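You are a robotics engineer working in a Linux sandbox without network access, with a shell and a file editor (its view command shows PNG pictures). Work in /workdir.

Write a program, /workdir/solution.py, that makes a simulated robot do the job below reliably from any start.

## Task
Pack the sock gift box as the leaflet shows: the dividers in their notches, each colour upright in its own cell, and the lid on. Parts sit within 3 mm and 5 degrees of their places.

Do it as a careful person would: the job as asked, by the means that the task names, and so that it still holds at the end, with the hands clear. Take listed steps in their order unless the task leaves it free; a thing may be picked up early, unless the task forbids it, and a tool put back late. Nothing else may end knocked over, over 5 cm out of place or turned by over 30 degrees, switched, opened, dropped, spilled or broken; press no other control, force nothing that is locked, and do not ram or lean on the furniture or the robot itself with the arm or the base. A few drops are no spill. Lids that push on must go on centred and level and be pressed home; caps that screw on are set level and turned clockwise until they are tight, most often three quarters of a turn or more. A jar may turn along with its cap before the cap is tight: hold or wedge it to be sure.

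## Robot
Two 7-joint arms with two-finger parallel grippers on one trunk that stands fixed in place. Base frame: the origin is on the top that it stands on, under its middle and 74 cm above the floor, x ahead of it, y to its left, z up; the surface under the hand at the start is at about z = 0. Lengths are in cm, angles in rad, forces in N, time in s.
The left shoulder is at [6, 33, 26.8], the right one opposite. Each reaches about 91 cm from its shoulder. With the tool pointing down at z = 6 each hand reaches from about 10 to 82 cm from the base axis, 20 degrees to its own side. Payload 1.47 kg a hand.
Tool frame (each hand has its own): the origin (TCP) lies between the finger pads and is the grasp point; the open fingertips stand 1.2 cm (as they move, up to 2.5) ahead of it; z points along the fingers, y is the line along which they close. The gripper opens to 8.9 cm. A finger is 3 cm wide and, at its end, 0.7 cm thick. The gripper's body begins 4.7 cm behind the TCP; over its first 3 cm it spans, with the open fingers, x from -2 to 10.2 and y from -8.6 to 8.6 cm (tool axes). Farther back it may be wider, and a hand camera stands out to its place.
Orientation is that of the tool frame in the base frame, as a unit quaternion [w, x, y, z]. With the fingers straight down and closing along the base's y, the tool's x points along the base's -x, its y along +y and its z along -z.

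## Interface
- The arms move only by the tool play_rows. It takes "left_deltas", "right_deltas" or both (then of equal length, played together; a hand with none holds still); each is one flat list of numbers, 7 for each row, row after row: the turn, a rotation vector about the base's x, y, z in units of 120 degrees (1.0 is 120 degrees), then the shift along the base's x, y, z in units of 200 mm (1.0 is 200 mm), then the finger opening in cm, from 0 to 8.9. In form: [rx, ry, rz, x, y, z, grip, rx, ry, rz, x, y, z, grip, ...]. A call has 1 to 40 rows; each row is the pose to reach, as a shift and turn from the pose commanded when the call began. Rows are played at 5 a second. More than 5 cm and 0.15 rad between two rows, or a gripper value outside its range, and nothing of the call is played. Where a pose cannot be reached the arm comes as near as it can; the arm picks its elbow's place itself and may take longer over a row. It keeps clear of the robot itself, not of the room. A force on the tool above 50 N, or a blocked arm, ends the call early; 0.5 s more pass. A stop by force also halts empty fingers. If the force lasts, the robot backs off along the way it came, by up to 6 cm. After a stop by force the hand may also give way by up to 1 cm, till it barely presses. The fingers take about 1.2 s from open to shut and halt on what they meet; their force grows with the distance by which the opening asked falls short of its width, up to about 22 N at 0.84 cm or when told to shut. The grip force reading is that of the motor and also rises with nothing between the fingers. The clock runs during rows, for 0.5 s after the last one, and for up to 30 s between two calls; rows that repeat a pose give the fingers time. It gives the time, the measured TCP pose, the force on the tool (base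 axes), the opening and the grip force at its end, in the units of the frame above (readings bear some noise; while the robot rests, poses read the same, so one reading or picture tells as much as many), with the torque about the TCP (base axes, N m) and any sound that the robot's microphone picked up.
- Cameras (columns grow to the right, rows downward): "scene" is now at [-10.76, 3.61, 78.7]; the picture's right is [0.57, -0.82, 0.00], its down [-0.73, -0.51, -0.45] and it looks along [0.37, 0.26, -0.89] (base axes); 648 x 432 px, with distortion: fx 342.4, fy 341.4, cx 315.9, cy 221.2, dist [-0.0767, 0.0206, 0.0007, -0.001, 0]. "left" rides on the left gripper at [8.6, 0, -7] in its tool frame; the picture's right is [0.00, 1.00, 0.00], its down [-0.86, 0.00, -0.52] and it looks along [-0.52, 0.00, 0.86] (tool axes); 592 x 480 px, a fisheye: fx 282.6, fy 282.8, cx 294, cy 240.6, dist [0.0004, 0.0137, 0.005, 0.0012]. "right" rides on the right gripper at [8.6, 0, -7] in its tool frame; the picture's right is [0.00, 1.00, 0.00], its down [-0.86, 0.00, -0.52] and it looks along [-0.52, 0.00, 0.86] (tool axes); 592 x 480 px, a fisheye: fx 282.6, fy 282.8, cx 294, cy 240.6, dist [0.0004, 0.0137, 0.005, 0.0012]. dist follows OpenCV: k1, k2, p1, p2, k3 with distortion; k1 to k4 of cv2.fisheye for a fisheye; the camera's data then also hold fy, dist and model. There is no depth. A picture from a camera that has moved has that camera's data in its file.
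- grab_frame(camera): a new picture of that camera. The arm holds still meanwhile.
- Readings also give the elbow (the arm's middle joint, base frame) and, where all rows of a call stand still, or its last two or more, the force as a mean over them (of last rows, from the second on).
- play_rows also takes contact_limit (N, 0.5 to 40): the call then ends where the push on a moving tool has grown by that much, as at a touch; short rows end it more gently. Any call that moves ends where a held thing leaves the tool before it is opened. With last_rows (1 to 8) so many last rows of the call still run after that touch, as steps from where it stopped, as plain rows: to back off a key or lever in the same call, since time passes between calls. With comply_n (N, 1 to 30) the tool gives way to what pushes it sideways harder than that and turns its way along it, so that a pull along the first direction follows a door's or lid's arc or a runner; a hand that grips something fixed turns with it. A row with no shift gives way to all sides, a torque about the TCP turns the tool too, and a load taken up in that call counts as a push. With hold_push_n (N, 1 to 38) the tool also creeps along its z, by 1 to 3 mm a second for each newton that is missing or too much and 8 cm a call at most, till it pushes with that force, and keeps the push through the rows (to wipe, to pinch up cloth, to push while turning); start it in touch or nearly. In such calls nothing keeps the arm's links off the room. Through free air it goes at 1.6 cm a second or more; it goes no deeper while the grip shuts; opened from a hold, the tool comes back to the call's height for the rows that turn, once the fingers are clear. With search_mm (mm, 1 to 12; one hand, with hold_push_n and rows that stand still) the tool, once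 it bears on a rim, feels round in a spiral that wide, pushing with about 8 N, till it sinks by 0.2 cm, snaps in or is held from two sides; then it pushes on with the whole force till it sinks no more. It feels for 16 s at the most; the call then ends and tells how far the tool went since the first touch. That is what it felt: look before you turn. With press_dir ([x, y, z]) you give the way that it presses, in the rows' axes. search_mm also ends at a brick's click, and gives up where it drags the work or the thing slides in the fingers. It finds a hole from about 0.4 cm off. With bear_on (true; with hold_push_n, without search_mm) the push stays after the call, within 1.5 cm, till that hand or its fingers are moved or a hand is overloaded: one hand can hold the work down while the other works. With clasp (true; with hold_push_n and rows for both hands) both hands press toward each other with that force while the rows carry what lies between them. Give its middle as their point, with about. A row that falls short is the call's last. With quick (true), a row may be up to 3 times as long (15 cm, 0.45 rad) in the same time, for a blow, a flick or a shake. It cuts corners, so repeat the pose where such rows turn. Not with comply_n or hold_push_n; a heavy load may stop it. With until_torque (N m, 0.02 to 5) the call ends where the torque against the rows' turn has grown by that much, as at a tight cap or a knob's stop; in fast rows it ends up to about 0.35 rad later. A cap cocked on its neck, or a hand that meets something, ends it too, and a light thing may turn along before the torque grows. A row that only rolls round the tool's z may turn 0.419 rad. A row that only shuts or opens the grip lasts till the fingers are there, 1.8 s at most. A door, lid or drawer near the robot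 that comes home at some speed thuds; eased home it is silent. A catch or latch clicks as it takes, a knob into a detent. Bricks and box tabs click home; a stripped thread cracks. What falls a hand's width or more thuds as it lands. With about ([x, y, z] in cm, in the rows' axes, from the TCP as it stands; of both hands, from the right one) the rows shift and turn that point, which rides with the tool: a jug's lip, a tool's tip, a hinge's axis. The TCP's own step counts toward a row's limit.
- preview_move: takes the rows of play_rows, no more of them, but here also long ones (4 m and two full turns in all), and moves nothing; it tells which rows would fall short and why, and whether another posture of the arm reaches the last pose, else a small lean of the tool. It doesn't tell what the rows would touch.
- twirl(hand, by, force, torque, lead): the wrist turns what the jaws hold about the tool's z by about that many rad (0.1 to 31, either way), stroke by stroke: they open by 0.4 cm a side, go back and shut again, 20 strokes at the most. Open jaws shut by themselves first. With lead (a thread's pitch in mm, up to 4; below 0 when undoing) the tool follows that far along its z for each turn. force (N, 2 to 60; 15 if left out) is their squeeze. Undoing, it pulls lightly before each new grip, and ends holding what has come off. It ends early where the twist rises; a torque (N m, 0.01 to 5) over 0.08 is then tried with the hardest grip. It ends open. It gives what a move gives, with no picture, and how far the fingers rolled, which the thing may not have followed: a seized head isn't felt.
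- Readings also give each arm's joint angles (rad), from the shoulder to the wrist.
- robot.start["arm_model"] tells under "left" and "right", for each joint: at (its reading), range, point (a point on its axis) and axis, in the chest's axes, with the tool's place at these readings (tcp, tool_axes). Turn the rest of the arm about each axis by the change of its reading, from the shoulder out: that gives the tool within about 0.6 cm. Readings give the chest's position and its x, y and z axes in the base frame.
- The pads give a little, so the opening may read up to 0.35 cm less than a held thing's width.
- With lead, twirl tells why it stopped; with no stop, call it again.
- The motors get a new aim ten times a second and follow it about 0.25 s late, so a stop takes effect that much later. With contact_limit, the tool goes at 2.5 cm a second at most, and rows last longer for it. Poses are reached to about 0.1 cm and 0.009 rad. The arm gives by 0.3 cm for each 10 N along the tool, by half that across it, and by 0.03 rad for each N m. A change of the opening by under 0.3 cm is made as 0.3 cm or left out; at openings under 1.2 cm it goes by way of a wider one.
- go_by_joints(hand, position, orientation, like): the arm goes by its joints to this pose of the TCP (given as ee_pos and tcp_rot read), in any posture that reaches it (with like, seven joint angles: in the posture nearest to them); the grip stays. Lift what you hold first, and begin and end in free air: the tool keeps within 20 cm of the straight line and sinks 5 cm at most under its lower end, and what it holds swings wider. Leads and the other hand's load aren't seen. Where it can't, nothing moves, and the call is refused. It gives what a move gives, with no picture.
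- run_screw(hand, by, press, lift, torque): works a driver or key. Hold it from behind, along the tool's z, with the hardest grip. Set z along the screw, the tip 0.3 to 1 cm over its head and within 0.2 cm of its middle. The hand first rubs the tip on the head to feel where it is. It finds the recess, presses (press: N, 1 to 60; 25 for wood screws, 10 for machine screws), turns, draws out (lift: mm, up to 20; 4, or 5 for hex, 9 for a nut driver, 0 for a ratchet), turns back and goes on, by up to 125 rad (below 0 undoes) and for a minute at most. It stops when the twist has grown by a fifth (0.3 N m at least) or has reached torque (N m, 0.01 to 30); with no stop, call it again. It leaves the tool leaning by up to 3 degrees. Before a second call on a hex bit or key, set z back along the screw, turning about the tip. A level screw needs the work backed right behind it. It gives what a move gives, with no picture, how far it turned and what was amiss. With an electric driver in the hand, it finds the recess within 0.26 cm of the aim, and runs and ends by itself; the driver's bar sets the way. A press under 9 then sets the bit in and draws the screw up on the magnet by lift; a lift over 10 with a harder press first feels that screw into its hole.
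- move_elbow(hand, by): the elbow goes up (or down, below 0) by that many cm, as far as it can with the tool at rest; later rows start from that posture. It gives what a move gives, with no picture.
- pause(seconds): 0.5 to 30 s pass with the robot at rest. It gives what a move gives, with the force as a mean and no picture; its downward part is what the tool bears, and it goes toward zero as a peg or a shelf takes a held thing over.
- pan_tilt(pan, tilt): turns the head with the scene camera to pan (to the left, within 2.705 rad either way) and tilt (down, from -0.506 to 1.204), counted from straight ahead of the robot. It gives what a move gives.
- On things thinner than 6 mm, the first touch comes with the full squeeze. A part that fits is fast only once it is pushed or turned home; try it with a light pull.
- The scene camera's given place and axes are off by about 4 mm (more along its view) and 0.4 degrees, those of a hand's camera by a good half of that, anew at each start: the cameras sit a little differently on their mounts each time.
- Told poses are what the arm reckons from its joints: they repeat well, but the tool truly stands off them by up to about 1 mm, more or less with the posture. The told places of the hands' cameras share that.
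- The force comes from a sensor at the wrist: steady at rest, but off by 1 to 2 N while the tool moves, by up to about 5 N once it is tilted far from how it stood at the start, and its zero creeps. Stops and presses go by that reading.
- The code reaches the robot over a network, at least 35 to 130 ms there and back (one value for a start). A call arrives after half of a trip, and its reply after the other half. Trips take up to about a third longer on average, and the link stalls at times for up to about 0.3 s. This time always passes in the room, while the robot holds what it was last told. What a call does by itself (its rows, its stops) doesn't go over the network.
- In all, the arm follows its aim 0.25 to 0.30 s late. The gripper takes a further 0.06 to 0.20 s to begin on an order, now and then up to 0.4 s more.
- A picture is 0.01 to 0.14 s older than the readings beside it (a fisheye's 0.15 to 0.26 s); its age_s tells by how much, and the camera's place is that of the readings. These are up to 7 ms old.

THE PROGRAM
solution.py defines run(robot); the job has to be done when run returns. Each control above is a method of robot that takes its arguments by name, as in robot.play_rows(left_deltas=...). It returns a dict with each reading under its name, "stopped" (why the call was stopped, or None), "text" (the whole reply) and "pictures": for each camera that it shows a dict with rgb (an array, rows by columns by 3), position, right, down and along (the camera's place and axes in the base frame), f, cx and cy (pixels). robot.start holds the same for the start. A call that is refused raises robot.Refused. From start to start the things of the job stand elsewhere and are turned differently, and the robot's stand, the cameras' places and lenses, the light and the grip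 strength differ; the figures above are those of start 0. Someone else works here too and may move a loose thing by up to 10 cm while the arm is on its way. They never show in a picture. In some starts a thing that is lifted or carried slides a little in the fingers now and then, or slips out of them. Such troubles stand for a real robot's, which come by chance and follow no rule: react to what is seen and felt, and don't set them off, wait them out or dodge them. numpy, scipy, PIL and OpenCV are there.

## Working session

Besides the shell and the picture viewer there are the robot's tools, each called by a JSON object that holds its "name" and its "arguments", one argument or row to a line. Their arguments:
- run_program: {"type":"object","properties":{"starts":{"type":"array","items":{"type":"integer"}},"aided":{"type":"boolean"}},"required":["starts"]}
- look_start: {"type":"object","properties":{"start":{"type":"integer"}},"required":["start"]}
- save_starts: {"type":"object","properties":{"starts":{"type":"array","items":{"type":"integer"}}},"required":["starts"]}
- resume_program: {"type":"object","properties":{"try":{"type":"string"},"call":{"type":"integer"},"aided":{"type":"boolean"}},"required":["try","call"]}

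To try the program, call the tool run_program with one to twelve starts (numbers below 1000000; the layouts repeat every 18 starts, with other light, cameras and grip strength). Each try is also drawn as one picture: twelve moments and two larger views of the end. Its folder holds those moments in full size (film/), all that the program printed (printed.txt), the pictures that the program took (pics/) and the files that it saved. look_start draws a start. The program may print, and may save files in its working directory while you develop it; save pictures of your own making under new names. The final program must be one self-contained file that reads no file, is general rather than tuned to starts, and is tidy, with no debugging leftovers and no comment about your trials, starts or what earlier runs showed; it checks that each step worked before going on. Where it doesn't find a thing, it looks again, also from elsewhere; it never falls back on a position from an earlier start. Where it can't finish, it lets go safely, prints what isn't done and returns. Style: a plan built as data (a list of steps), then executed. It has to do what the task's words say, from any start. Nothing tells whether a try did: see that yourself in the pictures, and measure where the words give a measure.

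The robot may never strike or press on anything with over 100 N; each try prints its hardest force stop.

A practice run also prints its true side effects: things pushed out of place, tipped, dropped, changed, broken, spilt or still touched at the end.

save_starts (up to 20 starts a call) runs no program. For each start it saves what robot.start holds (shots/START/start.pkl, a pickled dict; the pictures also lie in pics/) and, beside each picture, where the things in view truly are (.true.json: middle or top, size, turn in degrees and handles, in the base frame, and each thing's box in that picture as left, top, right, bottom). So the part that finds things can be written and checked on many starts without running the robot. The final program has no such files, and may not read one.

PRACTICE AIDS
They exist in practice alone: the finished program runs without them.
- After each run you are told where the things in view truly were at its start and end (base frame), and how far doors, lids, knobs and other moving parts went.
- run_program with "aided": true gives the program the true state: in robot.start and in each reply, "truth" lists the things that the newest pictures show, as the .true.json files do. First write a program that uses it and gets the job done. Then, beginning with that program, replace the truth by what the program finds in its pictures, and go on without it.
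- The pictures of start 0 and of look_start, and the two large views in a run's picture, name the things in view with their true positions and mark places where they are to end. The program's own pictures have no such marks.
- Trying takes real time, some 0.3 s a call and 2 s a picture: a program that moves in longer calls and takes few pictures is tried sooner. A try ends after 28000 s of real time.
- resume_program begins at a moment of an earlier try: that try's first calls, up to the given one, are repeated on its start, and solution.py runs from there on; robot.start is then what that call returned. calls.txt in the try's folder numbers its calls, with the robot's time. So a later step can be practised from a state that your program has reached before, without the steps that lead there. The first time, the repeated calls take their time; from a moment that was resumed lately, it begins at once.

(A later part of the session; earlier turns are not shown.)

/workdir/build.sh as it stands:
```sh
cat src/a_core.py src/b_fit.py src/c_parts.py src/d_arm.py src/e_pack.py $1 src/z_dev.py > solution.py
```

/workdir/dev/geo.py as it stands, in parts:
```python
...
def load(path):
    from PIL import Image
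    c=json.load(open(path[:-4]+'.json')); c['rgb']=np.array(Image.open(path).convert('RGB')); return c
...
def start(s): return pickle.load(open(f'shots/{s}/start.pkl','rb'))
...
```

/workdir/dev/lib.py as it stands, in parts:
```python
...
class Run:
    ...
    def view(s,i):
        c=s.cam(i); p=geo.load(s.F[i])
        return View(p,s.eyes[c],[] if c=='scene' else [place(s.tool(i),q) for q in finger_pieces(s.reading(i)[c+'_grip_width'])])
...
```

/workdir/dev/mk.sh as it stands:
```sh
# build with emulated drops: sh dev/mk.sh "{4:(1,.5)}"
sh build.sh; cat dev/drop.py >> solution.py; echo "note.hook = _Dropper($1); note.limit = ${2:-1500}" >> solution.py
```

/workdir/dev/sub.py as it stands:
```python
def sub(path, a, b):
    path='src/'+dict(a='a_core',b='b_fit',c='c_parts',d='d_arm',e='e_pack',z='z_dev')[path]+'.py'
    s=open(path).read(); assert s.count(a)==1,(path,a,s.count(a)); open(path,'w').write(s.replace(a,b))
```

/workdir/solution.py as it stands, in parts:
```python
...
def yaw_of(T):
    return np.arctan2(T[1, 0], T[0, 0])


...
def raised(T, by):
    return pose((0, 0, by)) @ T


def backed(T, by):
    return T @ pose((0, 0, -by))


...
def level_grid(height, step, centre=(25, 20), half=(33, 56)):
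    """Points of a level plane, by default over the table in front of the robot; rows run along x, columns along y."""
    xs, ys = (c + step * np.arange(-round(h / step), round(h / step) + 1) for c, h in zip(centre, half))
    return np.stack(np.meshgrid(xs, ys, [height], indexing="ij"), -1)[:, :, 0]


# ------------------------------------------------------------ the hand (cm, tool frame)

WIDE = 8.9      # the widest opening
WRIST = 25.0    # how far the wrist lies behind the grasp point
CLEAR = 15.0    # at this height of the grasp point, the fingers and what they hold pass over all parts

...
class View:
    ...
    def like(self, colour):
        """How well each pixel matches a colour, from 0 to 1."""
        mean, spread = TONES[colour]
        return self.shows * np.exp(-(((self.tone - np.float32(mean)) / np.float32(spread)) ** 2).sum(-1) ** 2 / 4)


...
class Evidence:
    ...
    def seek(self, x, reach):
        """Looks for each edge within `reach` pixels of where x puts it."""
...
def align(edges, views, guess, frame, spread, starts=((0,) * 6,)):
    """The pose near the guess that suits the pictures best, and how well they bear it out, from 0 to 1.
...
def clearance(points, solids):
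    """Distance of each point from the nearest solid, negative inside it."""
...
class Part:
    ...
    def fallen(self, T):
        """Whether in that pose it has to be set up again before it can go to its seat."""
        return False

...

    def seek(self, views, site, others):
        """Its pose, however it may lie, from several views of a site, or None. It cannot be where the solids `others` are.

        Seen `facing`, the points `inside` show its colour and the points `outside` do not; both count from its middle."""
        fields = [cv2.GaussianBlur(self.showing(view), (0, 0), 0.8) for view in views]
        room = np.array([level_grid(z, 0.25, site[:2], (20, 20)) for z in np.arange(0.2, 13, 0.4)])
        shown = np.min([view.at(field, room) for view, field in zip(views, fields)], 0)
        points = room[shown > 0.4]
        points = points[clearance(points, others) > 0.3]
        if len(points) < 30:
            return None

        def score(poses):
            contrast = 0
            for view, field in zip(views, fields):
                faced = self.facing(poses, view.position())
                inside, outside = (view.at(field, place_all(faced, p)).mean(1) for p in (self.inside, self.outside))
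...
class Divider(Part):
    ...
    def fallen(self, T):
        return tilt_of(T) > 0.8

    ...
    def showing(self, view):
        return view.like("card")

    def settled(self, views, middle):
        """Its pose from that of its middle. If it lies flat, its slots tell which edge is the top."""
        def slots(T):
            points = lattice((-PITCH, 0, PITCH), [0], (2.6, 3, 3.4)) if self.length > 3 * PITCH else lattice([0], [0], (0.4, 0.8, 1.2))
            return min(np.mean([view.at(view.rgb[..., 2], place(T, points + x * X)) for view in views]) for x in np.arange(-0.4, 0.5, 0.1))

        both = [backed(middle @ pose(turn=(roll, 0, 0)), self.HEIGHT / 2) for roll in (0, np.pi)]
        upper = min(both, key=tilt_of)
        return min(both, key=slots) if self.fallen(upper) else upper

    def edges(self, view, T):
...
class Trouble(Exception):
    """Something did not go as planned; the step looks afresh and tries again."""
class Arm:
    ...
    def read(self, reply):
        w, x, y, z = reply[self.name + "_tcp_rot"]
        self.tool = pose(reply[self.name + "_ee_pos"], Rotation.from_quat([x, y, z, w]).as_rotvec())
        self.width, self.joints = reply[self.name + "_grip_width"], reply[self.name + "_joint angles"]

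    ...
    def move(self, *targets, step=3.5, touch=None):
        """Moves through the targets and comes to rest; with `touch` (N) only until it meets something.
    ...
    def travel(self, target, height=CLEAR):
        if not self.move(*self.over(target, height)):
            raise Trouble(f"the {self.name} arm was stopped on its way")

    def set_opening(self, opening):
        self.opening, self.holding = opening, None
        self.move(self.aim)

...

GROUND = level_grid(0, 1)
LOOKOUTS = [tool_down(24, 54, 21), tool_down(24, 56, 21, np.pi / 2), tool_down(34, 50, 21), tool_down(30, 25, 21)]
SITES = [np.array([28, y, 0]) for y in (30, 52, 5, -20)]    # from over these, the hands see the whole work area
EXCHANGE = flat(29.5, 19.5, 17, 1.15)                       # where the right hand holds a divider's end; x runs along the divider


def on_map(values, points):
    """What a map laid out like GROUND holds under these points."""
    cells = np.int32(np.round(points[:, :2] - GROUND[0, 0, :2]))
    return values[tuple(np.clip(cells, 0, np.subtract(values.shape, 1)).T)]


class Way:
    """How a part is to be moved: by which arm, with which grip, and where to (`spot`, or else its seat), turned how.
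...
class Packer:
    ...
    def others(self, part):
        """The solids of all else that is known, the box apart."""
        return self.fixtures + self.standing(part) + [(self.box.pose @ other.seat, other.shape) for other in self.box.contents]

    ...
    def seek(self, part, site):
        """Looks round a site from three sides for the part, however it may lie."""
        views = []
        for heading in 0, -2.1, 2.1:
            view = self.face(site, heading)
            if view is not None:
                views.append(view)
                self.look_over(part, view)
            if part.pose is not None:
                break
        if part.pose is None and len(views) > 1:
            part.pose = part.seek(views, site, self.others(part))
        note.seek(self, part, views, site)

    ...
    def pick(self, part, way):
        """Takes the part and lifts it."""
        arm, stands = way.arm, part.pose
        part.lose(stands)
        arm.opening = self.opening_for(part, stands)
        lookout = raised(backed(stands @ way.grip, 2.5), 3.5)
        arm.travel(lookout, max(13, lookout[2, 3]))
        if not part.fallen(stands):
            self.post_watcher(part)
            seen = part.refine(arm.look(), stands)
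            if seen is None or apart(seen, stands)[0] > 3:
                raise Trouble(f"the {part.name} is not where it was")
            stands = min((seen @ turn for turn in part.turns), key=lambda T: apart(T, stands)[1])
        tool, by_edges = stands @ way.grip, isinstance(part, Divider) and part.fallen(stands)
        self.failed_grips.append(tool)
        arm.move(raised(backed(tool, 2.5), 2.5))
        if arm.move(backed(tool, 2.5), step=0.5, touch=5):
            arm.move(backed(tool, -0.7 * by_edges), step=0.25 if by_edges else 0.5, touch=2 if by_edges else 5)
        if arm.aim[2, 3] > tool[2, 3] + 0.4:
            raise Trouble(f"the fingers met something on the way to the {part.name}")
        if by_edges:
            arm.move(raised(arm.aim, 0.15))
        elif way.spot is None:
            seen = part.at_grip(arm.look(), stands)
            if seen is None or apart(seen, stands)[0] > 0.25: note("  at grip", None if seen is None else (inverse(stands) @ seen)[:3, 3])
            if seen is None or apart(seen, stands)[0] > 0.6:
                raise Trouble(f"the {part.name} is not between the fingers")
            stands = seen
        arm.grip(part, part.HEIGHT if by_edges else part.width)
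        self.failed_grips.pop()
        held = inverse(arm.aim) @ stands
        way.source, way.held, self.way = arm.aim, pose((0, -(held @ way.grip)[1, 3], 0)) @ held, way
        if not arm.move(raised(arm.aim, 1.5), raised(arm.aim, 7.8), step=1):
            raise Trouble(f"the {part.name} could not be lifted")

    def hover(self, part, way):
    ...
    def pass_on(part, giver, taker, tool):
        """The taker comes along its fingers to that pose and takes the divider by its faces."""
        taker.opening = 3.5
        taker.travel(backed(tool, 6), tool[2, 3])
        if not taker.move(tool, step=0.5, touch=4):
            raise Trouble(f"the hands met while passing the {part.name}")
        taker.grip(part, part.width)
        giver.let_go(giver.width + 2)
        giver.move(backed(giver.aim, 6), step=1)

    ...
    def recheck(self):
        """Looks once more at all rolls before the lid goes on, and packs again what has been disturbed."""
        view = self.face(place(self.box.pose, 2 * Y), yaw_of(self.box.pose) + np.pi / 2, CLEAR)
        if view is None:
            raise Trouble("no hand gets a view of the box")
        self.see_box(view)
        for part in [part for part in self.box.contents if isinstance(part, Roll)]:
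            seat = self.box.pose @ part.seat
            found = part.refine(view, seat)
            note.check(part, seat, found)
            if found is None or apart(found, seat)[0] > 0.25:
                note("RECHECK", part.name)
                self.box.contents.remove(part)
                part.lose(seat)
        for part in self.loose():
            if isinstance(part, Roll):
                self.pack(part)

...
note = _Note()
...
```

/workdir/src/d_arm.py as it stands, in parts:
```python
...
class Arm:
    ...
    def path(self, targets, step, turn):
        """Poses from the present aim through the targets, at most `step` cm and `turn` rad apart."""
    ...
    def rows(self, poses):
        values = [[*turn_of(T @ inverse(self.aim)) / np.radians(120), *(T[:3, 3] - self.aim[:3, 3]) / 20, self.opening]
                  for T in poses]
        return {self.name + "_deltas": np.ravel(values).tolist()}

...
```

View /workdir/out/z.png

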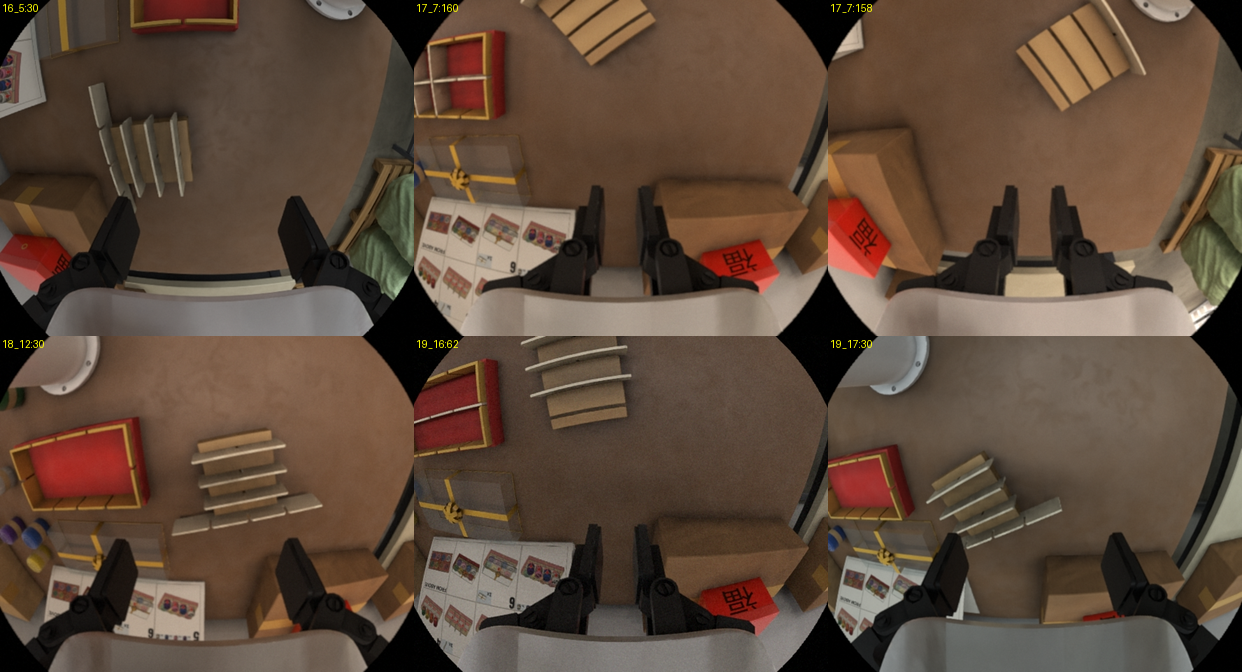

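```bash
cd /workdir && cat > dev/slips.py <<'E'
import sys; sys.path.insert(0,'dev')
import geo,glob,pickle,numpy as np
for d in sorted(glob.glob('runs/'+(sys.argv[1] if len(sys.argv)>1 else '')+'*')):
    try: log=pickle.load(open(d+'/log.pkl','rb'))
    except Exception as e: continue
    last=None
    for i,(n,kw,r) in enumerate(log):
        if not isinstance(r,dict) or 'left_ee_pos' not in r: continue
        if n=='play_rows' and 'left the tool' in (r['stopped'] or ''):
            h='left' if 'left_deltas' in kw else 'right'; rows=np.reshape(kw[h+'_deltas'],(-1,7))
            print(d,i,h,'from',last[h+'_ee_pos'],'w',last[h+'_grip_width'],'to',r[h+'_ee_pos'],'aim',(rows[-1,3:6]*20).round(1),'dt %.1f'%(r['time']-last['time']),r['stopped'][:40])
        last=r
E
python dev/slips.py; ls runs | wc -l; grep -h SLID runs/*/notes.txt | wc -l; grep -c SLID runs/01[6-9]*/notes.txt
```

```text
44
47
runs/016_start0/notes.txt:2
runs/016_start3/notes.txt:0
runs/016_start5/notes.txt:3
runs/017_start2/notes.txt:0
runs/017_start3/notes.txt:0
runs/017_start6/notes.txt:4
runs/017_start7/notes.txt:5
runs/017_start8/notes.txt:0
runs/017_start9/notes.txt:0
runs/018_start10/notes.txt:0
runs/018_start11/notes.txt:6
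runs/018_start12/notes.txt:0
runs/018_start6/notes.txt:0
runs/018_start7/notes.txt:0
runs/018_start8/notes.txt:0
runs/019_start11/notes.txt:0
runs/019_start13/notes.txt:0
runs/019_start14/notes.txt:2
runs/019_start15/notes.txt:0
runs/019_start16/notes.txt:4
runs/019_start17/notes.txt:1Traceback (most recent call last):
  File "/workdir/dev/slips.py", line 7, in <module>
    for i,(n,kw,r) in enumerate(log):
          ^^^^^^^^
ValueError: too many values to unpack (expected 3)
```

```bash
cd /workdir && cat dev/geo.py | head -50; sed -i 's/^    last=None/    last=None\n    if len(log[0])!=3: continue/' dev/slips.py; python dev/slips.py; grep -l "left the tool" runs/*/calls.txt runs/*/printed.txt; ls runs; ls runs/019_start17
```

```text
import numpy as np, cv2, json, pickle
def proj(cam,P):
    P=np.asarray(P,float); d=P-np.array(cam['position'])
    x=d@np.array(cam['right']); y=d@np.array(cam['down']); z=d@np.array(cam['along'])
    k=cam['dist']
    if cam['model']=='fisheye':
        r=np.hypot(x,y); th=np.arctan2(r,z); t2=th*th
        td=th*(1+t2*(k[0]+t2*(k[1]+t2*(k[2]+t2*k[3]))))
        s=td/np.maximum(r,1e-9); u,v=x*s,y*s
    else:
        a,b=x/z,y/z; r2=a*a+b*b; s=1+r2*(k[0]+r2*(k[1]+r2*k[4]))
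        u=a*s+2*k[2]*a*b+k[3]*(r2+2*a*a); v=b*s+k[2]*(r2+2*b*b)+2*k[3]*a*b
    return np.stack([cam['f']*u+cam['cx'],cam['fy']*v+cam['cy']],-1)
def rect(cam,o,eu,ev,w,h,res):
    u,v=np.meshgrid((np.arange(int(w/res))+.5)*res-w/2,(np.arange(int(h/res))+.5)*res-h/2)
    P=np.array(o)+u[...,None]*np.array(eu)+v[...,None]*np.array(ev)
    m=proj(cam,P).astype(np.float32)
    return cv2.remap(cam['rgb'],m[...,0],m[...,1],cv2.INTER_CUBIC)
def load(path):
    from PIL import Image
    c=json.load(open(path[:-4]+'.json')); c['rgb']=np.array(Image.open(path).convert('RGB')); return c
def grid(im,w,h,res,step=1):
    im=im.copy()
    for x in np.arange(-int(w/2),w/2,step):
        u=int(round((x+w/2)/res)); cv2.line(im,(u,0),(u,12),(0,255,255),1); cv2.putText(im,f'{x:g}',(u+2,22),0,.35,(0,255,255))
        for y in np.arange(-int(h/2),h/2,step):
            v=int(round((y+h/2)/res)); cv2.circle(im,(u,v),1,(0,255,255),-1)
    for y in np.arange(-int(h/2),h/2,step):
        v=int(round((y+h/2)/res)); cv2.line(im,(0,v),(12,v),(0,255,255),1); cv2.putText(im,f'{y:g}',(14,v+4),0,.35,(0,255,255))
    return im
def save(im,p='out/z.png'): cv2.imwrite(p,im[...,::-1])
def truth(s):
    T={}
    for c in ['scene','left','right']:
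        for x in json.load(open(f'shots/{s}/pics/000_{c}.true.json'))['things']: T[(x['name'],tuple(x['centre']))]=x
    return list(T.values())
def start(s): return pickle.load(open(f'shots/{s}/start.pkl','rb'))
import glob, os
def rundir(run):
    a,_,b=str(run).partition('_'); return glob.glob(f'runs/{int(a):03d}_start'+(b or '*'))[0]
def runlog(run):
    d=rundir(run); log=pickle.load(open(d+'/log.pkl','rb'))
    files=sorted([f for f in glob.glob(d+'/pics/*.png') if not os.path.basename(f).startswith('000')],key=lambda f:int(os.path.basename(f).split('_')[0]))
    idx=[i for i,l in enumerate(log) if l[0]=='grab_frame' and isinstance(l[2],dict)]
    if len(idx)!=len(files): print('count differs',len(idx),len(files))
    return log,dict(zip(idx[::-1],files[::-1]))
runs/010_start2 59 left from [30.89, 53.63, 5.7] w 0.28 to [30.87, 53.59, 11.36] aim [0.  0.  7.8] dt 1.8 stopped in row 7 (left hand): the held t
runs/012_start1 152 left from [29.76, 37.19, 4.61] w 0.26 to [29.72, 37.14, 9.56] aim [0.  0.  7.8] dt 1.6 stopped in row 6 (left hand): the held t
runs/014_start5 1231 right from [27.9, 2.14, 13.52] w 4.71 to [27.85, 2.13, 10.91] aim [ 0.   0.  -2.6] dt 2.1 stopped in row 7 (right hand): the held 
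runs/014_start5 2302 right from [27.9, 2.05, 6.74] w 4.76 to [27.85, 2.06, 13.68] aim [0.  0.  7.8] dt 2.1 stopped in row 9 (right hand): the held 
runs/010_start2/printed.txt
002_start3
003_start0
005_start0
006_start0
007_start0
007_start1
007_start2
008_start1
009_start2
010_start0
010_start1
010_start2
010_start3
011_start1
012_start0
012_start1
012_start3
012_start4
013_start3
014_start1
014_start4
014_start5
015_start1
016_start0
016_start3
016_start5
017_start2
017_start3
017_start6
017_start7
017_start8
017_start9
018_start10
018_start11
018_start12
018_start6
018_start7
018_start8
019_start11
019_start13
019_start14
019_start15
019_start16
019_start17
backdrop.png
calls.txt
eyes.pkl
film
film.png
log.pkl
notes.txt
pics
printed.txt
seeks.pkl
solution.py
```

```bash
cd /workdir && cat > /tmp/p.py <<'E'
exec(open('dev/sub.py').read())
# map helpers to the core
sub('e','''GROUND = level_grid(0, 1)
''','')
sub('e','''

def on_map(values, points):
    """What a map laid out like GROUND holds under these points."""
    cells = np.int32(np.round(points[:, :2] - GROUND[0, 0, :2]))
    return values[tuple(np.clip(cells, 0, np.subtract(values.shape, 1)).T)]
''','')
sub('a','''

# ------------------------------------------------------------ the hand''','''

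GROUND = level_grid(0, 1)


def on_map(values, points):
    """What a map laid out like GROUND holds under these points."""
    cells = np.int32(np.round(points[:, :2] - GROUND[0, 0, :2]))
    return values[tuple(np.clip(cells, 0, np.subtract(values.shape, 1)).T)]


# ------------------------------------------------------------ the hand''')
sub('a','CLEAR = 15.0    # at this height of the grasp point, the fingers and what they hold pass over all parts','CLEAR = 17.0    # at this height of the grasp point, the fingers pass over everything')
sub('c','''    def seek(self, views, site, others):
        """Its pose, however it may lie, from several views of a site, or None. It cannot be where the solids `others` are.
''','''    def seek(self, views, site, free, others):
        """Its pose, however it may lie, from several views of a site, or None. It is where a map is `free` and `others` are not.
''')
sub('c','points = points[clearance(points, others) > 0.3]','points = points[on_map(free, points) & (clearance(points, others) > 0.3)]')
sub('e','part.seek(views, site, self.others(part))','part.seek(views, site, self.backdrop > 0, self.others(part))')
sub('c','''        return view.like("card")
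''','''        return view.like("card") * np.clip(view.rgb[..., 2] * 1.5 - 1.8, 0, 1)
''')
sub('c','''        upper = min(both, key=tilt_of)
        return min(both, key=slots) if self.fallen(upper) else upper
''','''        guess = min(both, key=slots if self.fallen(min(both, key=tilt_of)) else tilt_of)
        found, support = align(self.edges, views, guess, guess, [0.5, 0.5, 0.5, 0.1, 0.1, 0.1])
        note("    support %.2f" % support)
        return found if support > 0.4 else None
''')
sub('e','''        arm.travel(lookout, max(13, lookout[2, 3]))
        if not part.fallen(stands):''','''        self.failed_grips.append(stands @ way.grip)
        arm.travel(raised(lookout, max(0, CLEAR - lookout[2, 3])))
        arm.feel_way(lookout)
        self.failed_grips.pop()
        if not part.fallen(stands):''')
sub('e','''        arm.move(raised(backed(tool, 2.5), 2.5))
        if arm.move(backed(tool, 2.5), step=0.5, touch=5):
            arm.move(backed(tool, -0.7 * by_edges), step=0.25 if by_edges else 0.5, touch=2 if by_edges else 5)
''','''        arm.feel_way(raised(backed(tool, 2.5), 2.5), backed(tool, 2.5))
        arm.move(backed(tool, -0.7 * by_edges), step=0.25 if by_edges else 0.5, touch=2 if by_edges else 5)
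''')
sub('d','''    def set_opening(self''','''    def feel_way(self, *targets):
        if not self.move(*targets, step=0.5, touch=5):
            raise Trouble(f"the {self.name} hand met something")

    def set_opening(self''')
sub('e','''        if not taker.move(tool, step=0.5, touch=4):
            raise Trouble(f"the hands met while passing the {part.name}")
''','''        taker.feel_way(tool)
''')
sub('e','yaw_of(self.box.pose) + np.pi / 2, CLEAR)','yaw_of(self.box.pose) + np.pi / 2, 15)')
sub('e','''        if not arm.move(raised(arm.aim, 1.5), raised(arm.aim, 7.8), step=1):
''','''        arm.move(raised(arm.aim, 1.5), raised(arm.aim, 7.8), step=1)
        if arm.aim[2, 3] < way.source[2, 3] + 5:
''')
E
python /tmp/p.py; cat > dev/drop.py <<'E'


# ---- development only: emulated drops
class _Dropper:
    """groups: list of (indices to choose from, how many, share of drops that come in the lift)"""
    def __init__(s, groups): s.groups, s.plan, s.n, s.last = groups, None, 0, None
    def __call__(s, r, name, kw):
        if s.plan is None:
            g = np.random.default_rng(int(abs(r.start['left_ee_pos'][0] * 1000 + r.start['right_ee_pos'][1] * 77777)) + int(r.start['pictures']['scene']['rgb'].sum()))
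            s.plan = {int(i): ((0, g.uniform(.5, .8)) if g.random() < p else (1, g.uniform(.05, .95))) for idx, n, p in s.groups for i in g.choice(idx, n, False)}
            note('DROPS', s.plan)
        if name != 'play_rows': return None
        p = note.packer
        for arm in p.arms:
            key = arm.name + '_deltas'
            if key in kw and arm.holding:
                i = p.parts.index(arm.holding)
                if s.last is not p.way: s.last, s.n = p.way, -1
                s.n += 1
                if i in s.plan and s.n >= s.plan[i][0]:
                    rows = np.reshape(kw[key], (-1, 7)).copy()
                    k = int(s.plan.pop(i)[1] * (len(rows) - 3))
                    rows = rows[:k + 3]; rows[k:, 6] = min(arm.width + 2.5, 8.9)
                    r.play_rows(**{key: rows.ravel().tolist()})
                    r.pause(seconds=1)
                    rep = r.play_rows(**{key: [0, 0, 0, 0, 0, 0, 0] * 2})
                    note('DROP', arm.holding.name, s.n, k, rep[arm.name + '_ee_pos'])
                    return rep
E
sh dev/mk.sh "[(range(4,12),4,.3),([12],1,.4)]"; python -c "import ast;ast.parse(open('solution.py').read())"
```

```text
(no output)
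```

{"name": "run_program", "arguments": {
  "starts": [18,19,20,21,22,23],
  "aided": true
}}

```text
start 18: the program ran to its end; ended at 1170 s after 705 calls; force stops 0; side effects: none; picture: runs/020_start18/film.png
truly, at the start (base frame, cm): sock box middle [24.7, 30.0, 2.2], turned -92.0 degrees; long divider middle [22.4, 62.0, 3.1], turned -57.0 degrees; short divider middle [13.9, 56.4, 3.1], turned -57.0 degrees; short divider middle [16.7, 58.3, 3.1], turned -57.0 degrees; short divider middle [19.6, 60.1, 3.1], turned -57.0 degrees; red sock roll middle [33.8, -7.6, 3.1], turned -63.0 degrees; orange sock roll middle [18.1, -6.3, 3.1], turned -25.0 degrees; yellow sock roll middle [38.0, 1.1, 3.1], turned 19.0 degrees; green sock roll middle [11.6, 21.7, 3.1], turned 77.0 degrees; white sock roll middle [26.2, 11.9, 3.1], turned 93.0 degrees; blue sock roll middle [39.0, 12.3, 3.1], turned 144.0 degrees; pink sock roll middle [16.8, 4.1, 3.1], turned 166.0 degrees; purple sock roll middle [25.2, 3.9, 3.1], turned -109.0 degrees; sock box lid middle [40.7, 31.1, 3.2], turned -89.0 degrees; slotted block middle [18.1, 59.2, 1.2], turned -57.0 degrees; taped stock carton middle [58.0, -21.0, 6.5], turned -88.0 degrees
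truly, at the end (base frame, cm): sock box middle [24.5, 29.5, 2.2], turned -92.0 degrees; long divider middle [24.5, 29.5, 2.3], turned -92.0 degrees; short divider middle [24.6, 35.4, 2.3], turned 178.0 degrees; short divider middle [24.5, 29.6, 2.3], turned 178.0 degrees; short divider middle [24.3, 23.8, 2.3], turned 178.0 degrees; red sock roll middle [27.6, 38.2, 3.5], turned 74.0 degrees; orange sock roll middle [27.5, 32.4, 3.5], turned -22.0 degrees; yellow sock roll middle [27.4, 26.5, 3.5], turned 31.0 degrees; green sock roll middle [27.1, 20.7, 3.5], turned 136.0 degrees; white sock roll middle [21.9, 38.4, 3.5], turned 151.0 degrees; blue sock roll middle [21.7, 32.5, 3.5], turned 172.0 degrees; pink sock roll middle [21.6, 26.7, 3.5], turned 176.0 degrees; purple sock roll middle [21.3, 20.8, 3.5], turned -98.0 degrees; sock box lid middle [24.5, 29.5, 6.2], turned -92.0 degrees; slotted block middle [18.2, 59.3, 1.2], turned -57.0 degrees; taped stock carton middle [58.0, -21.0, 6.5], turned -88.0 degrees
cpu 50

start 19: the program ran to its end; ended at 1003 s after 568 calls; force stops 0; side effects: none; picture: runs/020_start19/film.png
truly, at the start (base frame, cm): sock box middle [26.8, 31.5, 2.2], turned -91.0 degrees; long divider middle [27.1, 57.1, 3.1], turned -115.0 degrees; short divider middle [17.9, 61.4, 3.1], turned -115.0 degrees; short divider middle [21.0, 60.0, 3.1], turned -115.0 degrees; short divider middle [24.0, 58.6, 3.1], turned -115.0 degrees; red sock roll middle [33.0, -8.9, 3.1], turned -94.0 degrees; orange sock roll middle [20.0, -5.8, 3.1], turned -44.0 degrees; yellow sock roll middle [38.2, -0.3, 3.1], turned -9.0 degrees; green sock roll middle [18.9, 12.7, 3.1], turned 27.0 degrees; white sock roll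 middle [30.0, 11.9, 3.1], turned 106.0 degrees; blue sock roll middle [46.9, 13.6, 3.1], turned 145.0 degrees; pink sock roll middle [10.8, 3.6, 3.1], turned -171.0 degrees; purple sock roll middle [28.7, 3.5, 3.1], turned -104.0 degrees; sock box lid middle [43.3, 34.2, 3.2], turned -97.0 degrees; taped stock carton middle [58.0, -21.0, 6.5], turned -88.0 degrees; slotted block middle [22.5, 59.3, 1.2], turned -115.0 degrees
truly, at the end (base frame, cm): sock box middle [25.8, 32.0, 2.2], turned -91.0 degrees; long divider middle [25.8, 32.0, 2.3], turned -91.0 degrees; short divider middle [26.0, 37.8, 2.3], turned 179.0 degrees; short divider middle [25.8, 31.9, 2.3], turned 179.0 degrees; short divider middle [25.7, 26.2, 2.3], turned 179.0 degrees; red sock roll middle [28.9, 40.6, 3.5], turned -35.0 degrees; orange sock roll middle [28.7, 34.9, 3.5], turned -61.0 degrees; yellow sock roll middle [28.6, 29.0, 3.5], turned 19.0 degrees; green sock roll middle [28.4, 23.2, 3.5], turned 25.0 degrees; white sock roll middle [23.1, 40.6, 3.5], turned -180.0 degrees; blue sock roll middle [22.9, 34.9, 3.5], turned 97.0 degrees; pink sock roll middle [22.7, 29.1, 3.5], turned -53.0 degrees; purple sock roll middle [22.7, 23.3, 3.5], turned -79.0 degrees; sock box lid middle [25.8, 32.0, 6.2], turned -91.0 degrees; slotted block middle [22.5, 59.3, 1.2], turned -115.0 degrees; taped stock carton middle [58.0, -21.0, 6.5], turned -88.0 degrees
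cpu 43

start 20: the program ran to its end; ended at 752 s after 474 calls; force stops 0; side effects: none; picture: runs/020_start20/film.png
truly, at the start (base frame, cm): sock box middle [22.9, 26.6, 2.2], turned -79.0 degrees; long divider middle [37.7, 56.5, 3.1], turned -90.0 degrees; short divider middle [27.5, 56.5, 3.1], turned -90.0 degrees; short divider middle [30.9, 56.5, 3.1], turned -90.0 degrees; short divider middle [34.3, 56.5, 3.1], turned -90.0 degrees; red sock roll middle [39.7, -10.8, 3.1], turned -105.0 degrees; orange sock roll middle [25.5, -13.0, 3.1], turned -80.0 degrees; yellow sock roll middle [40.3, -2.3, 3.1], turned 14.0 degrees; green sock roll middle [16.9, 8.9, 3.1], turned 74.0 degrees; white sock roll middle [30.4, 7.5, 3.1], turned 98.0 degrees; blue sock roll middle [38.8, 6.5, 3.1], turned 161.0 degrees; pink sock roll middle [11.8, -1.3, 3.1], turned -153.0 degrees; purple sock roll middle [23.6, -4.4, 3.1], turned -151.0 degrees; sock box lid middle [42.3, 26.2, 3.2], turned -93.0 degrees; leaflet middle [62.4, 25.0, 13.3], turned -90.0 degrees; slotted block middle [32.6, 56.5, 1.2], turned -90.0 degrees
truly, at the end (base frame, cm): sock box middle [25.6, 27.1, 2.2], turned -78.0 degrees; long divider middle [25.6, 27.1, 2.3], turned 102.0 degrees; short divider middle [24.4, 32.7, 2.3], turned -168.0 degrees; short divider middle [25.6, 27.0, 2.3], turned -168.0 degrees; short divider middle [26.8, 21.4, 2.3], turned -169.0 degrees; red sock roll middle [26.9, 36.1, 3.5], turned 43.0 degrees; orange sock roll middle [28.0, 30.4, 3.5], turned -51.0 degrees; yellow sock roll middle [29.1, 24.8, 3.5], turned 41.0 degrees; green sock roll middle [23.4, 10.5, 2.4], turned -178.0 degrees; white sock roll middle [30.5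, 7.2, 3.1], turned 101.0 degrees; blue sock roll middle [38.8, 6.5, 3.1], turned 161.0 degrees; pink sock roll middle [11.8, -1.3, 3.1], turned -153.0 degrees; purple sock roll middle [23.6, -4.4, 3.1], turned -151.0 degrees; sock box lid middle [42.3, 26.2, 3.2], turned -93.0 degrees; slotted block middle [32.7, 56.5, 1.2], turned -90.0 degrees; taped stock carton middle [58.0, -26.0, 6.5], turned -88.0 degrees
FAILED
cpu 102

start 21: the program ran to its end; ended at 897 s after 733 calls; force stops 2, the hardest at 57 N; side effects: none; picture: runs/020_start21/film.png
truly, at the start (base frame, cm): sock box middle [23.2, 15.5, 2.2], turned -95.0 degrees; long divider middle [35.4, 44.6, 3.1], turned -92.0 degrees; short divider middle [25.2, 44.9, 3.1], turned -92.0 degrees; short divider middle [28.6, 44.8, 3.1], turned -92.0 degrees; short divider middle [32.0, 44.7, 3.1], turned -92.0 degrees; red sock roll middle [37.0, -20.8, 3.1], turned -75.0 degrees; orange sock roll middle [9.0, -8.1, 3.1], turned -51.0 degrees; yellow sock roll middle [40.1, -12.4, 3.1], turned 22.0 degrees; green sock roll middle [21.1, -2.5, 3.1], turned 43.0 degrees; white sock roll middle [29.9, -1.4, 3.1], turned 96.0 degrees; blue sock roll middle [42.1, -1.3, 3.1], turned 170.0 degrees; pink sock roll middle [21.4, -12.9, 3.1], turned 169.0 degrees; purple sock roll middle [30.0, -12.8, 3.1], turned -115.0 degrees; sock box lid middle [40.4, 17.7, 3.2], turned -91.0 degrees; slotted block middle [30.3, 44.7, 1.2], turned -92.0 degrees; leaflet middle [60.6, 12.4, 13.3], turned -90.0 degrees
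truly, at the end (base frame, cm): sock box middle [24.7, 15.0, 2.2], turned -94.0 degrees; long divider middle [24.7, 15.0, 2.3], turned 86.0 degrees; short divider middle [25.1, 20.8, 2.3], turned 176.0 degrees; short divider middle [24.6, 15.0, 2.3], turned 176.0 degrees; short divider middle [24.3, 9.2, 2.3], turned 176.0 degrees; red sock roll middle [28.2, 23.4, 3.5], turned -48.0 degrees; orange sock roll middle [27.7, 17.7, 3.5], turned -69.0 degrees; yellow sock roll middle [27.4, 11.9, 3.5], turned 51.0 degrees; green sock roll middle [26.9, 6.2, 3.5], turned 39.0 degrees; white sock roll middle [32.5, -1.3, 2.4], turned 31.0 degrees; blue sock roll middle [42.1, -1.3, 3.1], turned 170.0 degrees; pink sock roll middle [21.4, -12.9, 3.1], turned 169.0 degrees; purple sock roll middle [30.0, -12.8, 3.1], turned -115.0 degrees; sock box lid middle [40.4, 17.7, 3.2], turned -91.0 degrees; taped stock carton middle [58.0, -36.0, 6.5], turned -88.0 degrees; slotted block middle [30.4, 44.7, 1.2], turned -92.0 degrees
FAILED
cpu 75

start 22: the program ran to its end; ended at 852 s after 434 calls; force stops 0; side effects: none; picture: runs/020_start22/film.png
truly, at the start (base frame, cm): sock box middle [25.5, 20.0, 2.2], turned -90.0 degrees; long divider middle [23.4, 45.3, 3.1], turned -72.0 degrees; short divider middle [13.7, 42.2, 3.1], turned -72.0 degrees; short divider middle [17.0, 43.2, 3.1], turned -72.0 degrees; short divider middle [20.2, 44.3, 3.1], turned -72.0 degrees; red sock roll middle [30.4, -15.7, 3.1], turned -75.0 degrees; orange sock roll middle [21.1, -14.2, 3.1], turned -61.0 degrees; yellow sock roll middle [45.9, -3.4, 3.1], turned -8.0 degrees; green sock roll middle [11.8, 1.7, 3.1], turned 17.0 degrees; white sock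 roll middle [26.4, 2.1, 3.1], turned 125.0 degrees; blue sock roll middle [44.6, 8.3, 3.1], turned 142.0 degrees; pink sock roll middle [21.8, -5.9, 3.1], turned -171.0 degrees; purple sock roll middle [35.1, -8.0, 3.1], turned -114.0 degrees; sock box lid middle [42.2, 27.2, 3.2], turned -97.0 degrees; leaflet middle [62.6, 16.7, 13.3], turned -90.0 degrees; slotted block middle [18.6, 43.7, 1.2], turned -72.0 degrees
truly, at the end (base frame, cm): sock box middle [25.1, 19.3, 2.2], turned -89.0 degrees; long divider middle [25.1, 19.3, 2.3], turned -89.0 degrees; short divider middle [25.1, 19.3, 2.3], turned -179.0 degrees; short divider middle [25.0, 25.1, 2.3], turned -179.0 degrees; short divider middle [25.2, 13.6, 2.3], turned -179.0 degrees; red sock roll middle [27.8, 28.0, 3.5], turned -44.0 degrees; orange sock roll middle [28.0, 22.2, 3.5], turned -54.0 degrees; yellow sock roll middle [28.1, 16.4, 3.5], turned -32.0 degrees; green sock roll middle [28.2, 10.7, 3.5], turned -26.0 degrees; white sock roll middle [22.0, 27.9, 3.5], turned 141.0 degrees; blue sock roll middle [21.5, 22.8, 5.5], turned 127.0 degrees; pink sock roll middle [21.8, -5.9, 3.1], turned -171.0 degrees; purple sock roll middle [35.1, -8.0, 3.1], turned -114.0 degrees; sock box lid middle [42.2, 27.3, 3.2], turned -97.0 degrees; slotted block middle [18.6, 43.7, 1.2], turned -72.0 degrees; taped stock carton middle [58.0, -31.0, 6.5], turned -88.0 degrees
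FAILED
cpu 33

start 23: the program ran to its end; ended at 904 s after 1005 calls; force stops 0; side effects: none; picture: runs/020_start23/film.png
truly, at the start (base frame, cm): sock box middle [26.6, 31.3, 2.2], turned -91.0 degrees; long divider middle [38.3, 61.4, 3.1], turned -87.0 degrees; short divider middle [28.1, 60.9, 3.1], turned -87.0 degrees; short divider middle [31.5, 61.0, 3.1], turned -87.0 degrees; short divider middle [34.9, 61.2, 3.1], turned -87.0 degrees; red sock roll middle [34.5, -4.4, 3.1], turned -105.0 degrees; orange sock roll middle [24.3, -4.9, 3.1], turned -23.0 degrees; yellow sock roll middle [47.5, 3.9, 3.1], turned -15.0 degrees; green sock roll middle [10.6, 15.4, 3.1], turned 30.0 degrees; white sock roll middle [26.8, 11.7, 3.1], turned 98.0 degrees; blue sock roll middle [40.7, 13.7, 3.1], turned 123.0 degrees; pink sock roll middle [15.9, 3.2, 3.1], turned 155.0 degrees; purple sock roll middle [37.0, 5.3, 3.1], turned -126.0 degrees; sock box lid middle [42.5, 32.0, 3.2], turned -90.0 degrees; taped stock carton middle [58.0, -21.0, 6.5], turned -88.0 degrees; slotted block middle [33.2, 61.1, 1.2], turned -87.0 degrees
truly, at the end (base frame, cm): sock box middle [25.5, 31.9, 2.2], turned -90.0 degrees; long divider middle [25.5, 31.9, 2.3], turned -90.0 degrees; short divider middle [25.5, 37.8, 2.3], turned 180.0 degrees; short divider middle [25.5, 32.0, 2.3], turned -180.0 degrees; short divider middle [25.6, 26.1, 2.3], turned 0.0 degrees; red sock roll middle [28.3, 40.7, 3.5], turned -91.0 degrees; orange sock roll middle [28.3, 34.9, 3.5], turned -8.0 degrees; yellow sock roll middle [28.4, 29.0, 3.5], turned 15.0 degrees; green sock roll middle [28.3, 23.3, 3.5], turned 105.0 degrees; white sock roll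 middle [34.9, 23.9, 5.2], turned 115.0 degrees; blue sock roll middle [40.7, 13.7, 3.1], turned 123.0 degrees; pink sock roll middle [15.9, 3.2, 3.1], turned 155.0 degrees; purple sock roll middle [37.0, 5.3, 3.1], turned -126.0 degrees; sock box lid middle [43.5, 32.1, 3.2], turned -87.0 degrees; slotted block middle [33.2, 61.1, 1.2], turned -87.0 degrees; taped stock carton middle [58.0, -21.0, 6.5], turned -88.0 degrees
FAILED
cpu 60
```

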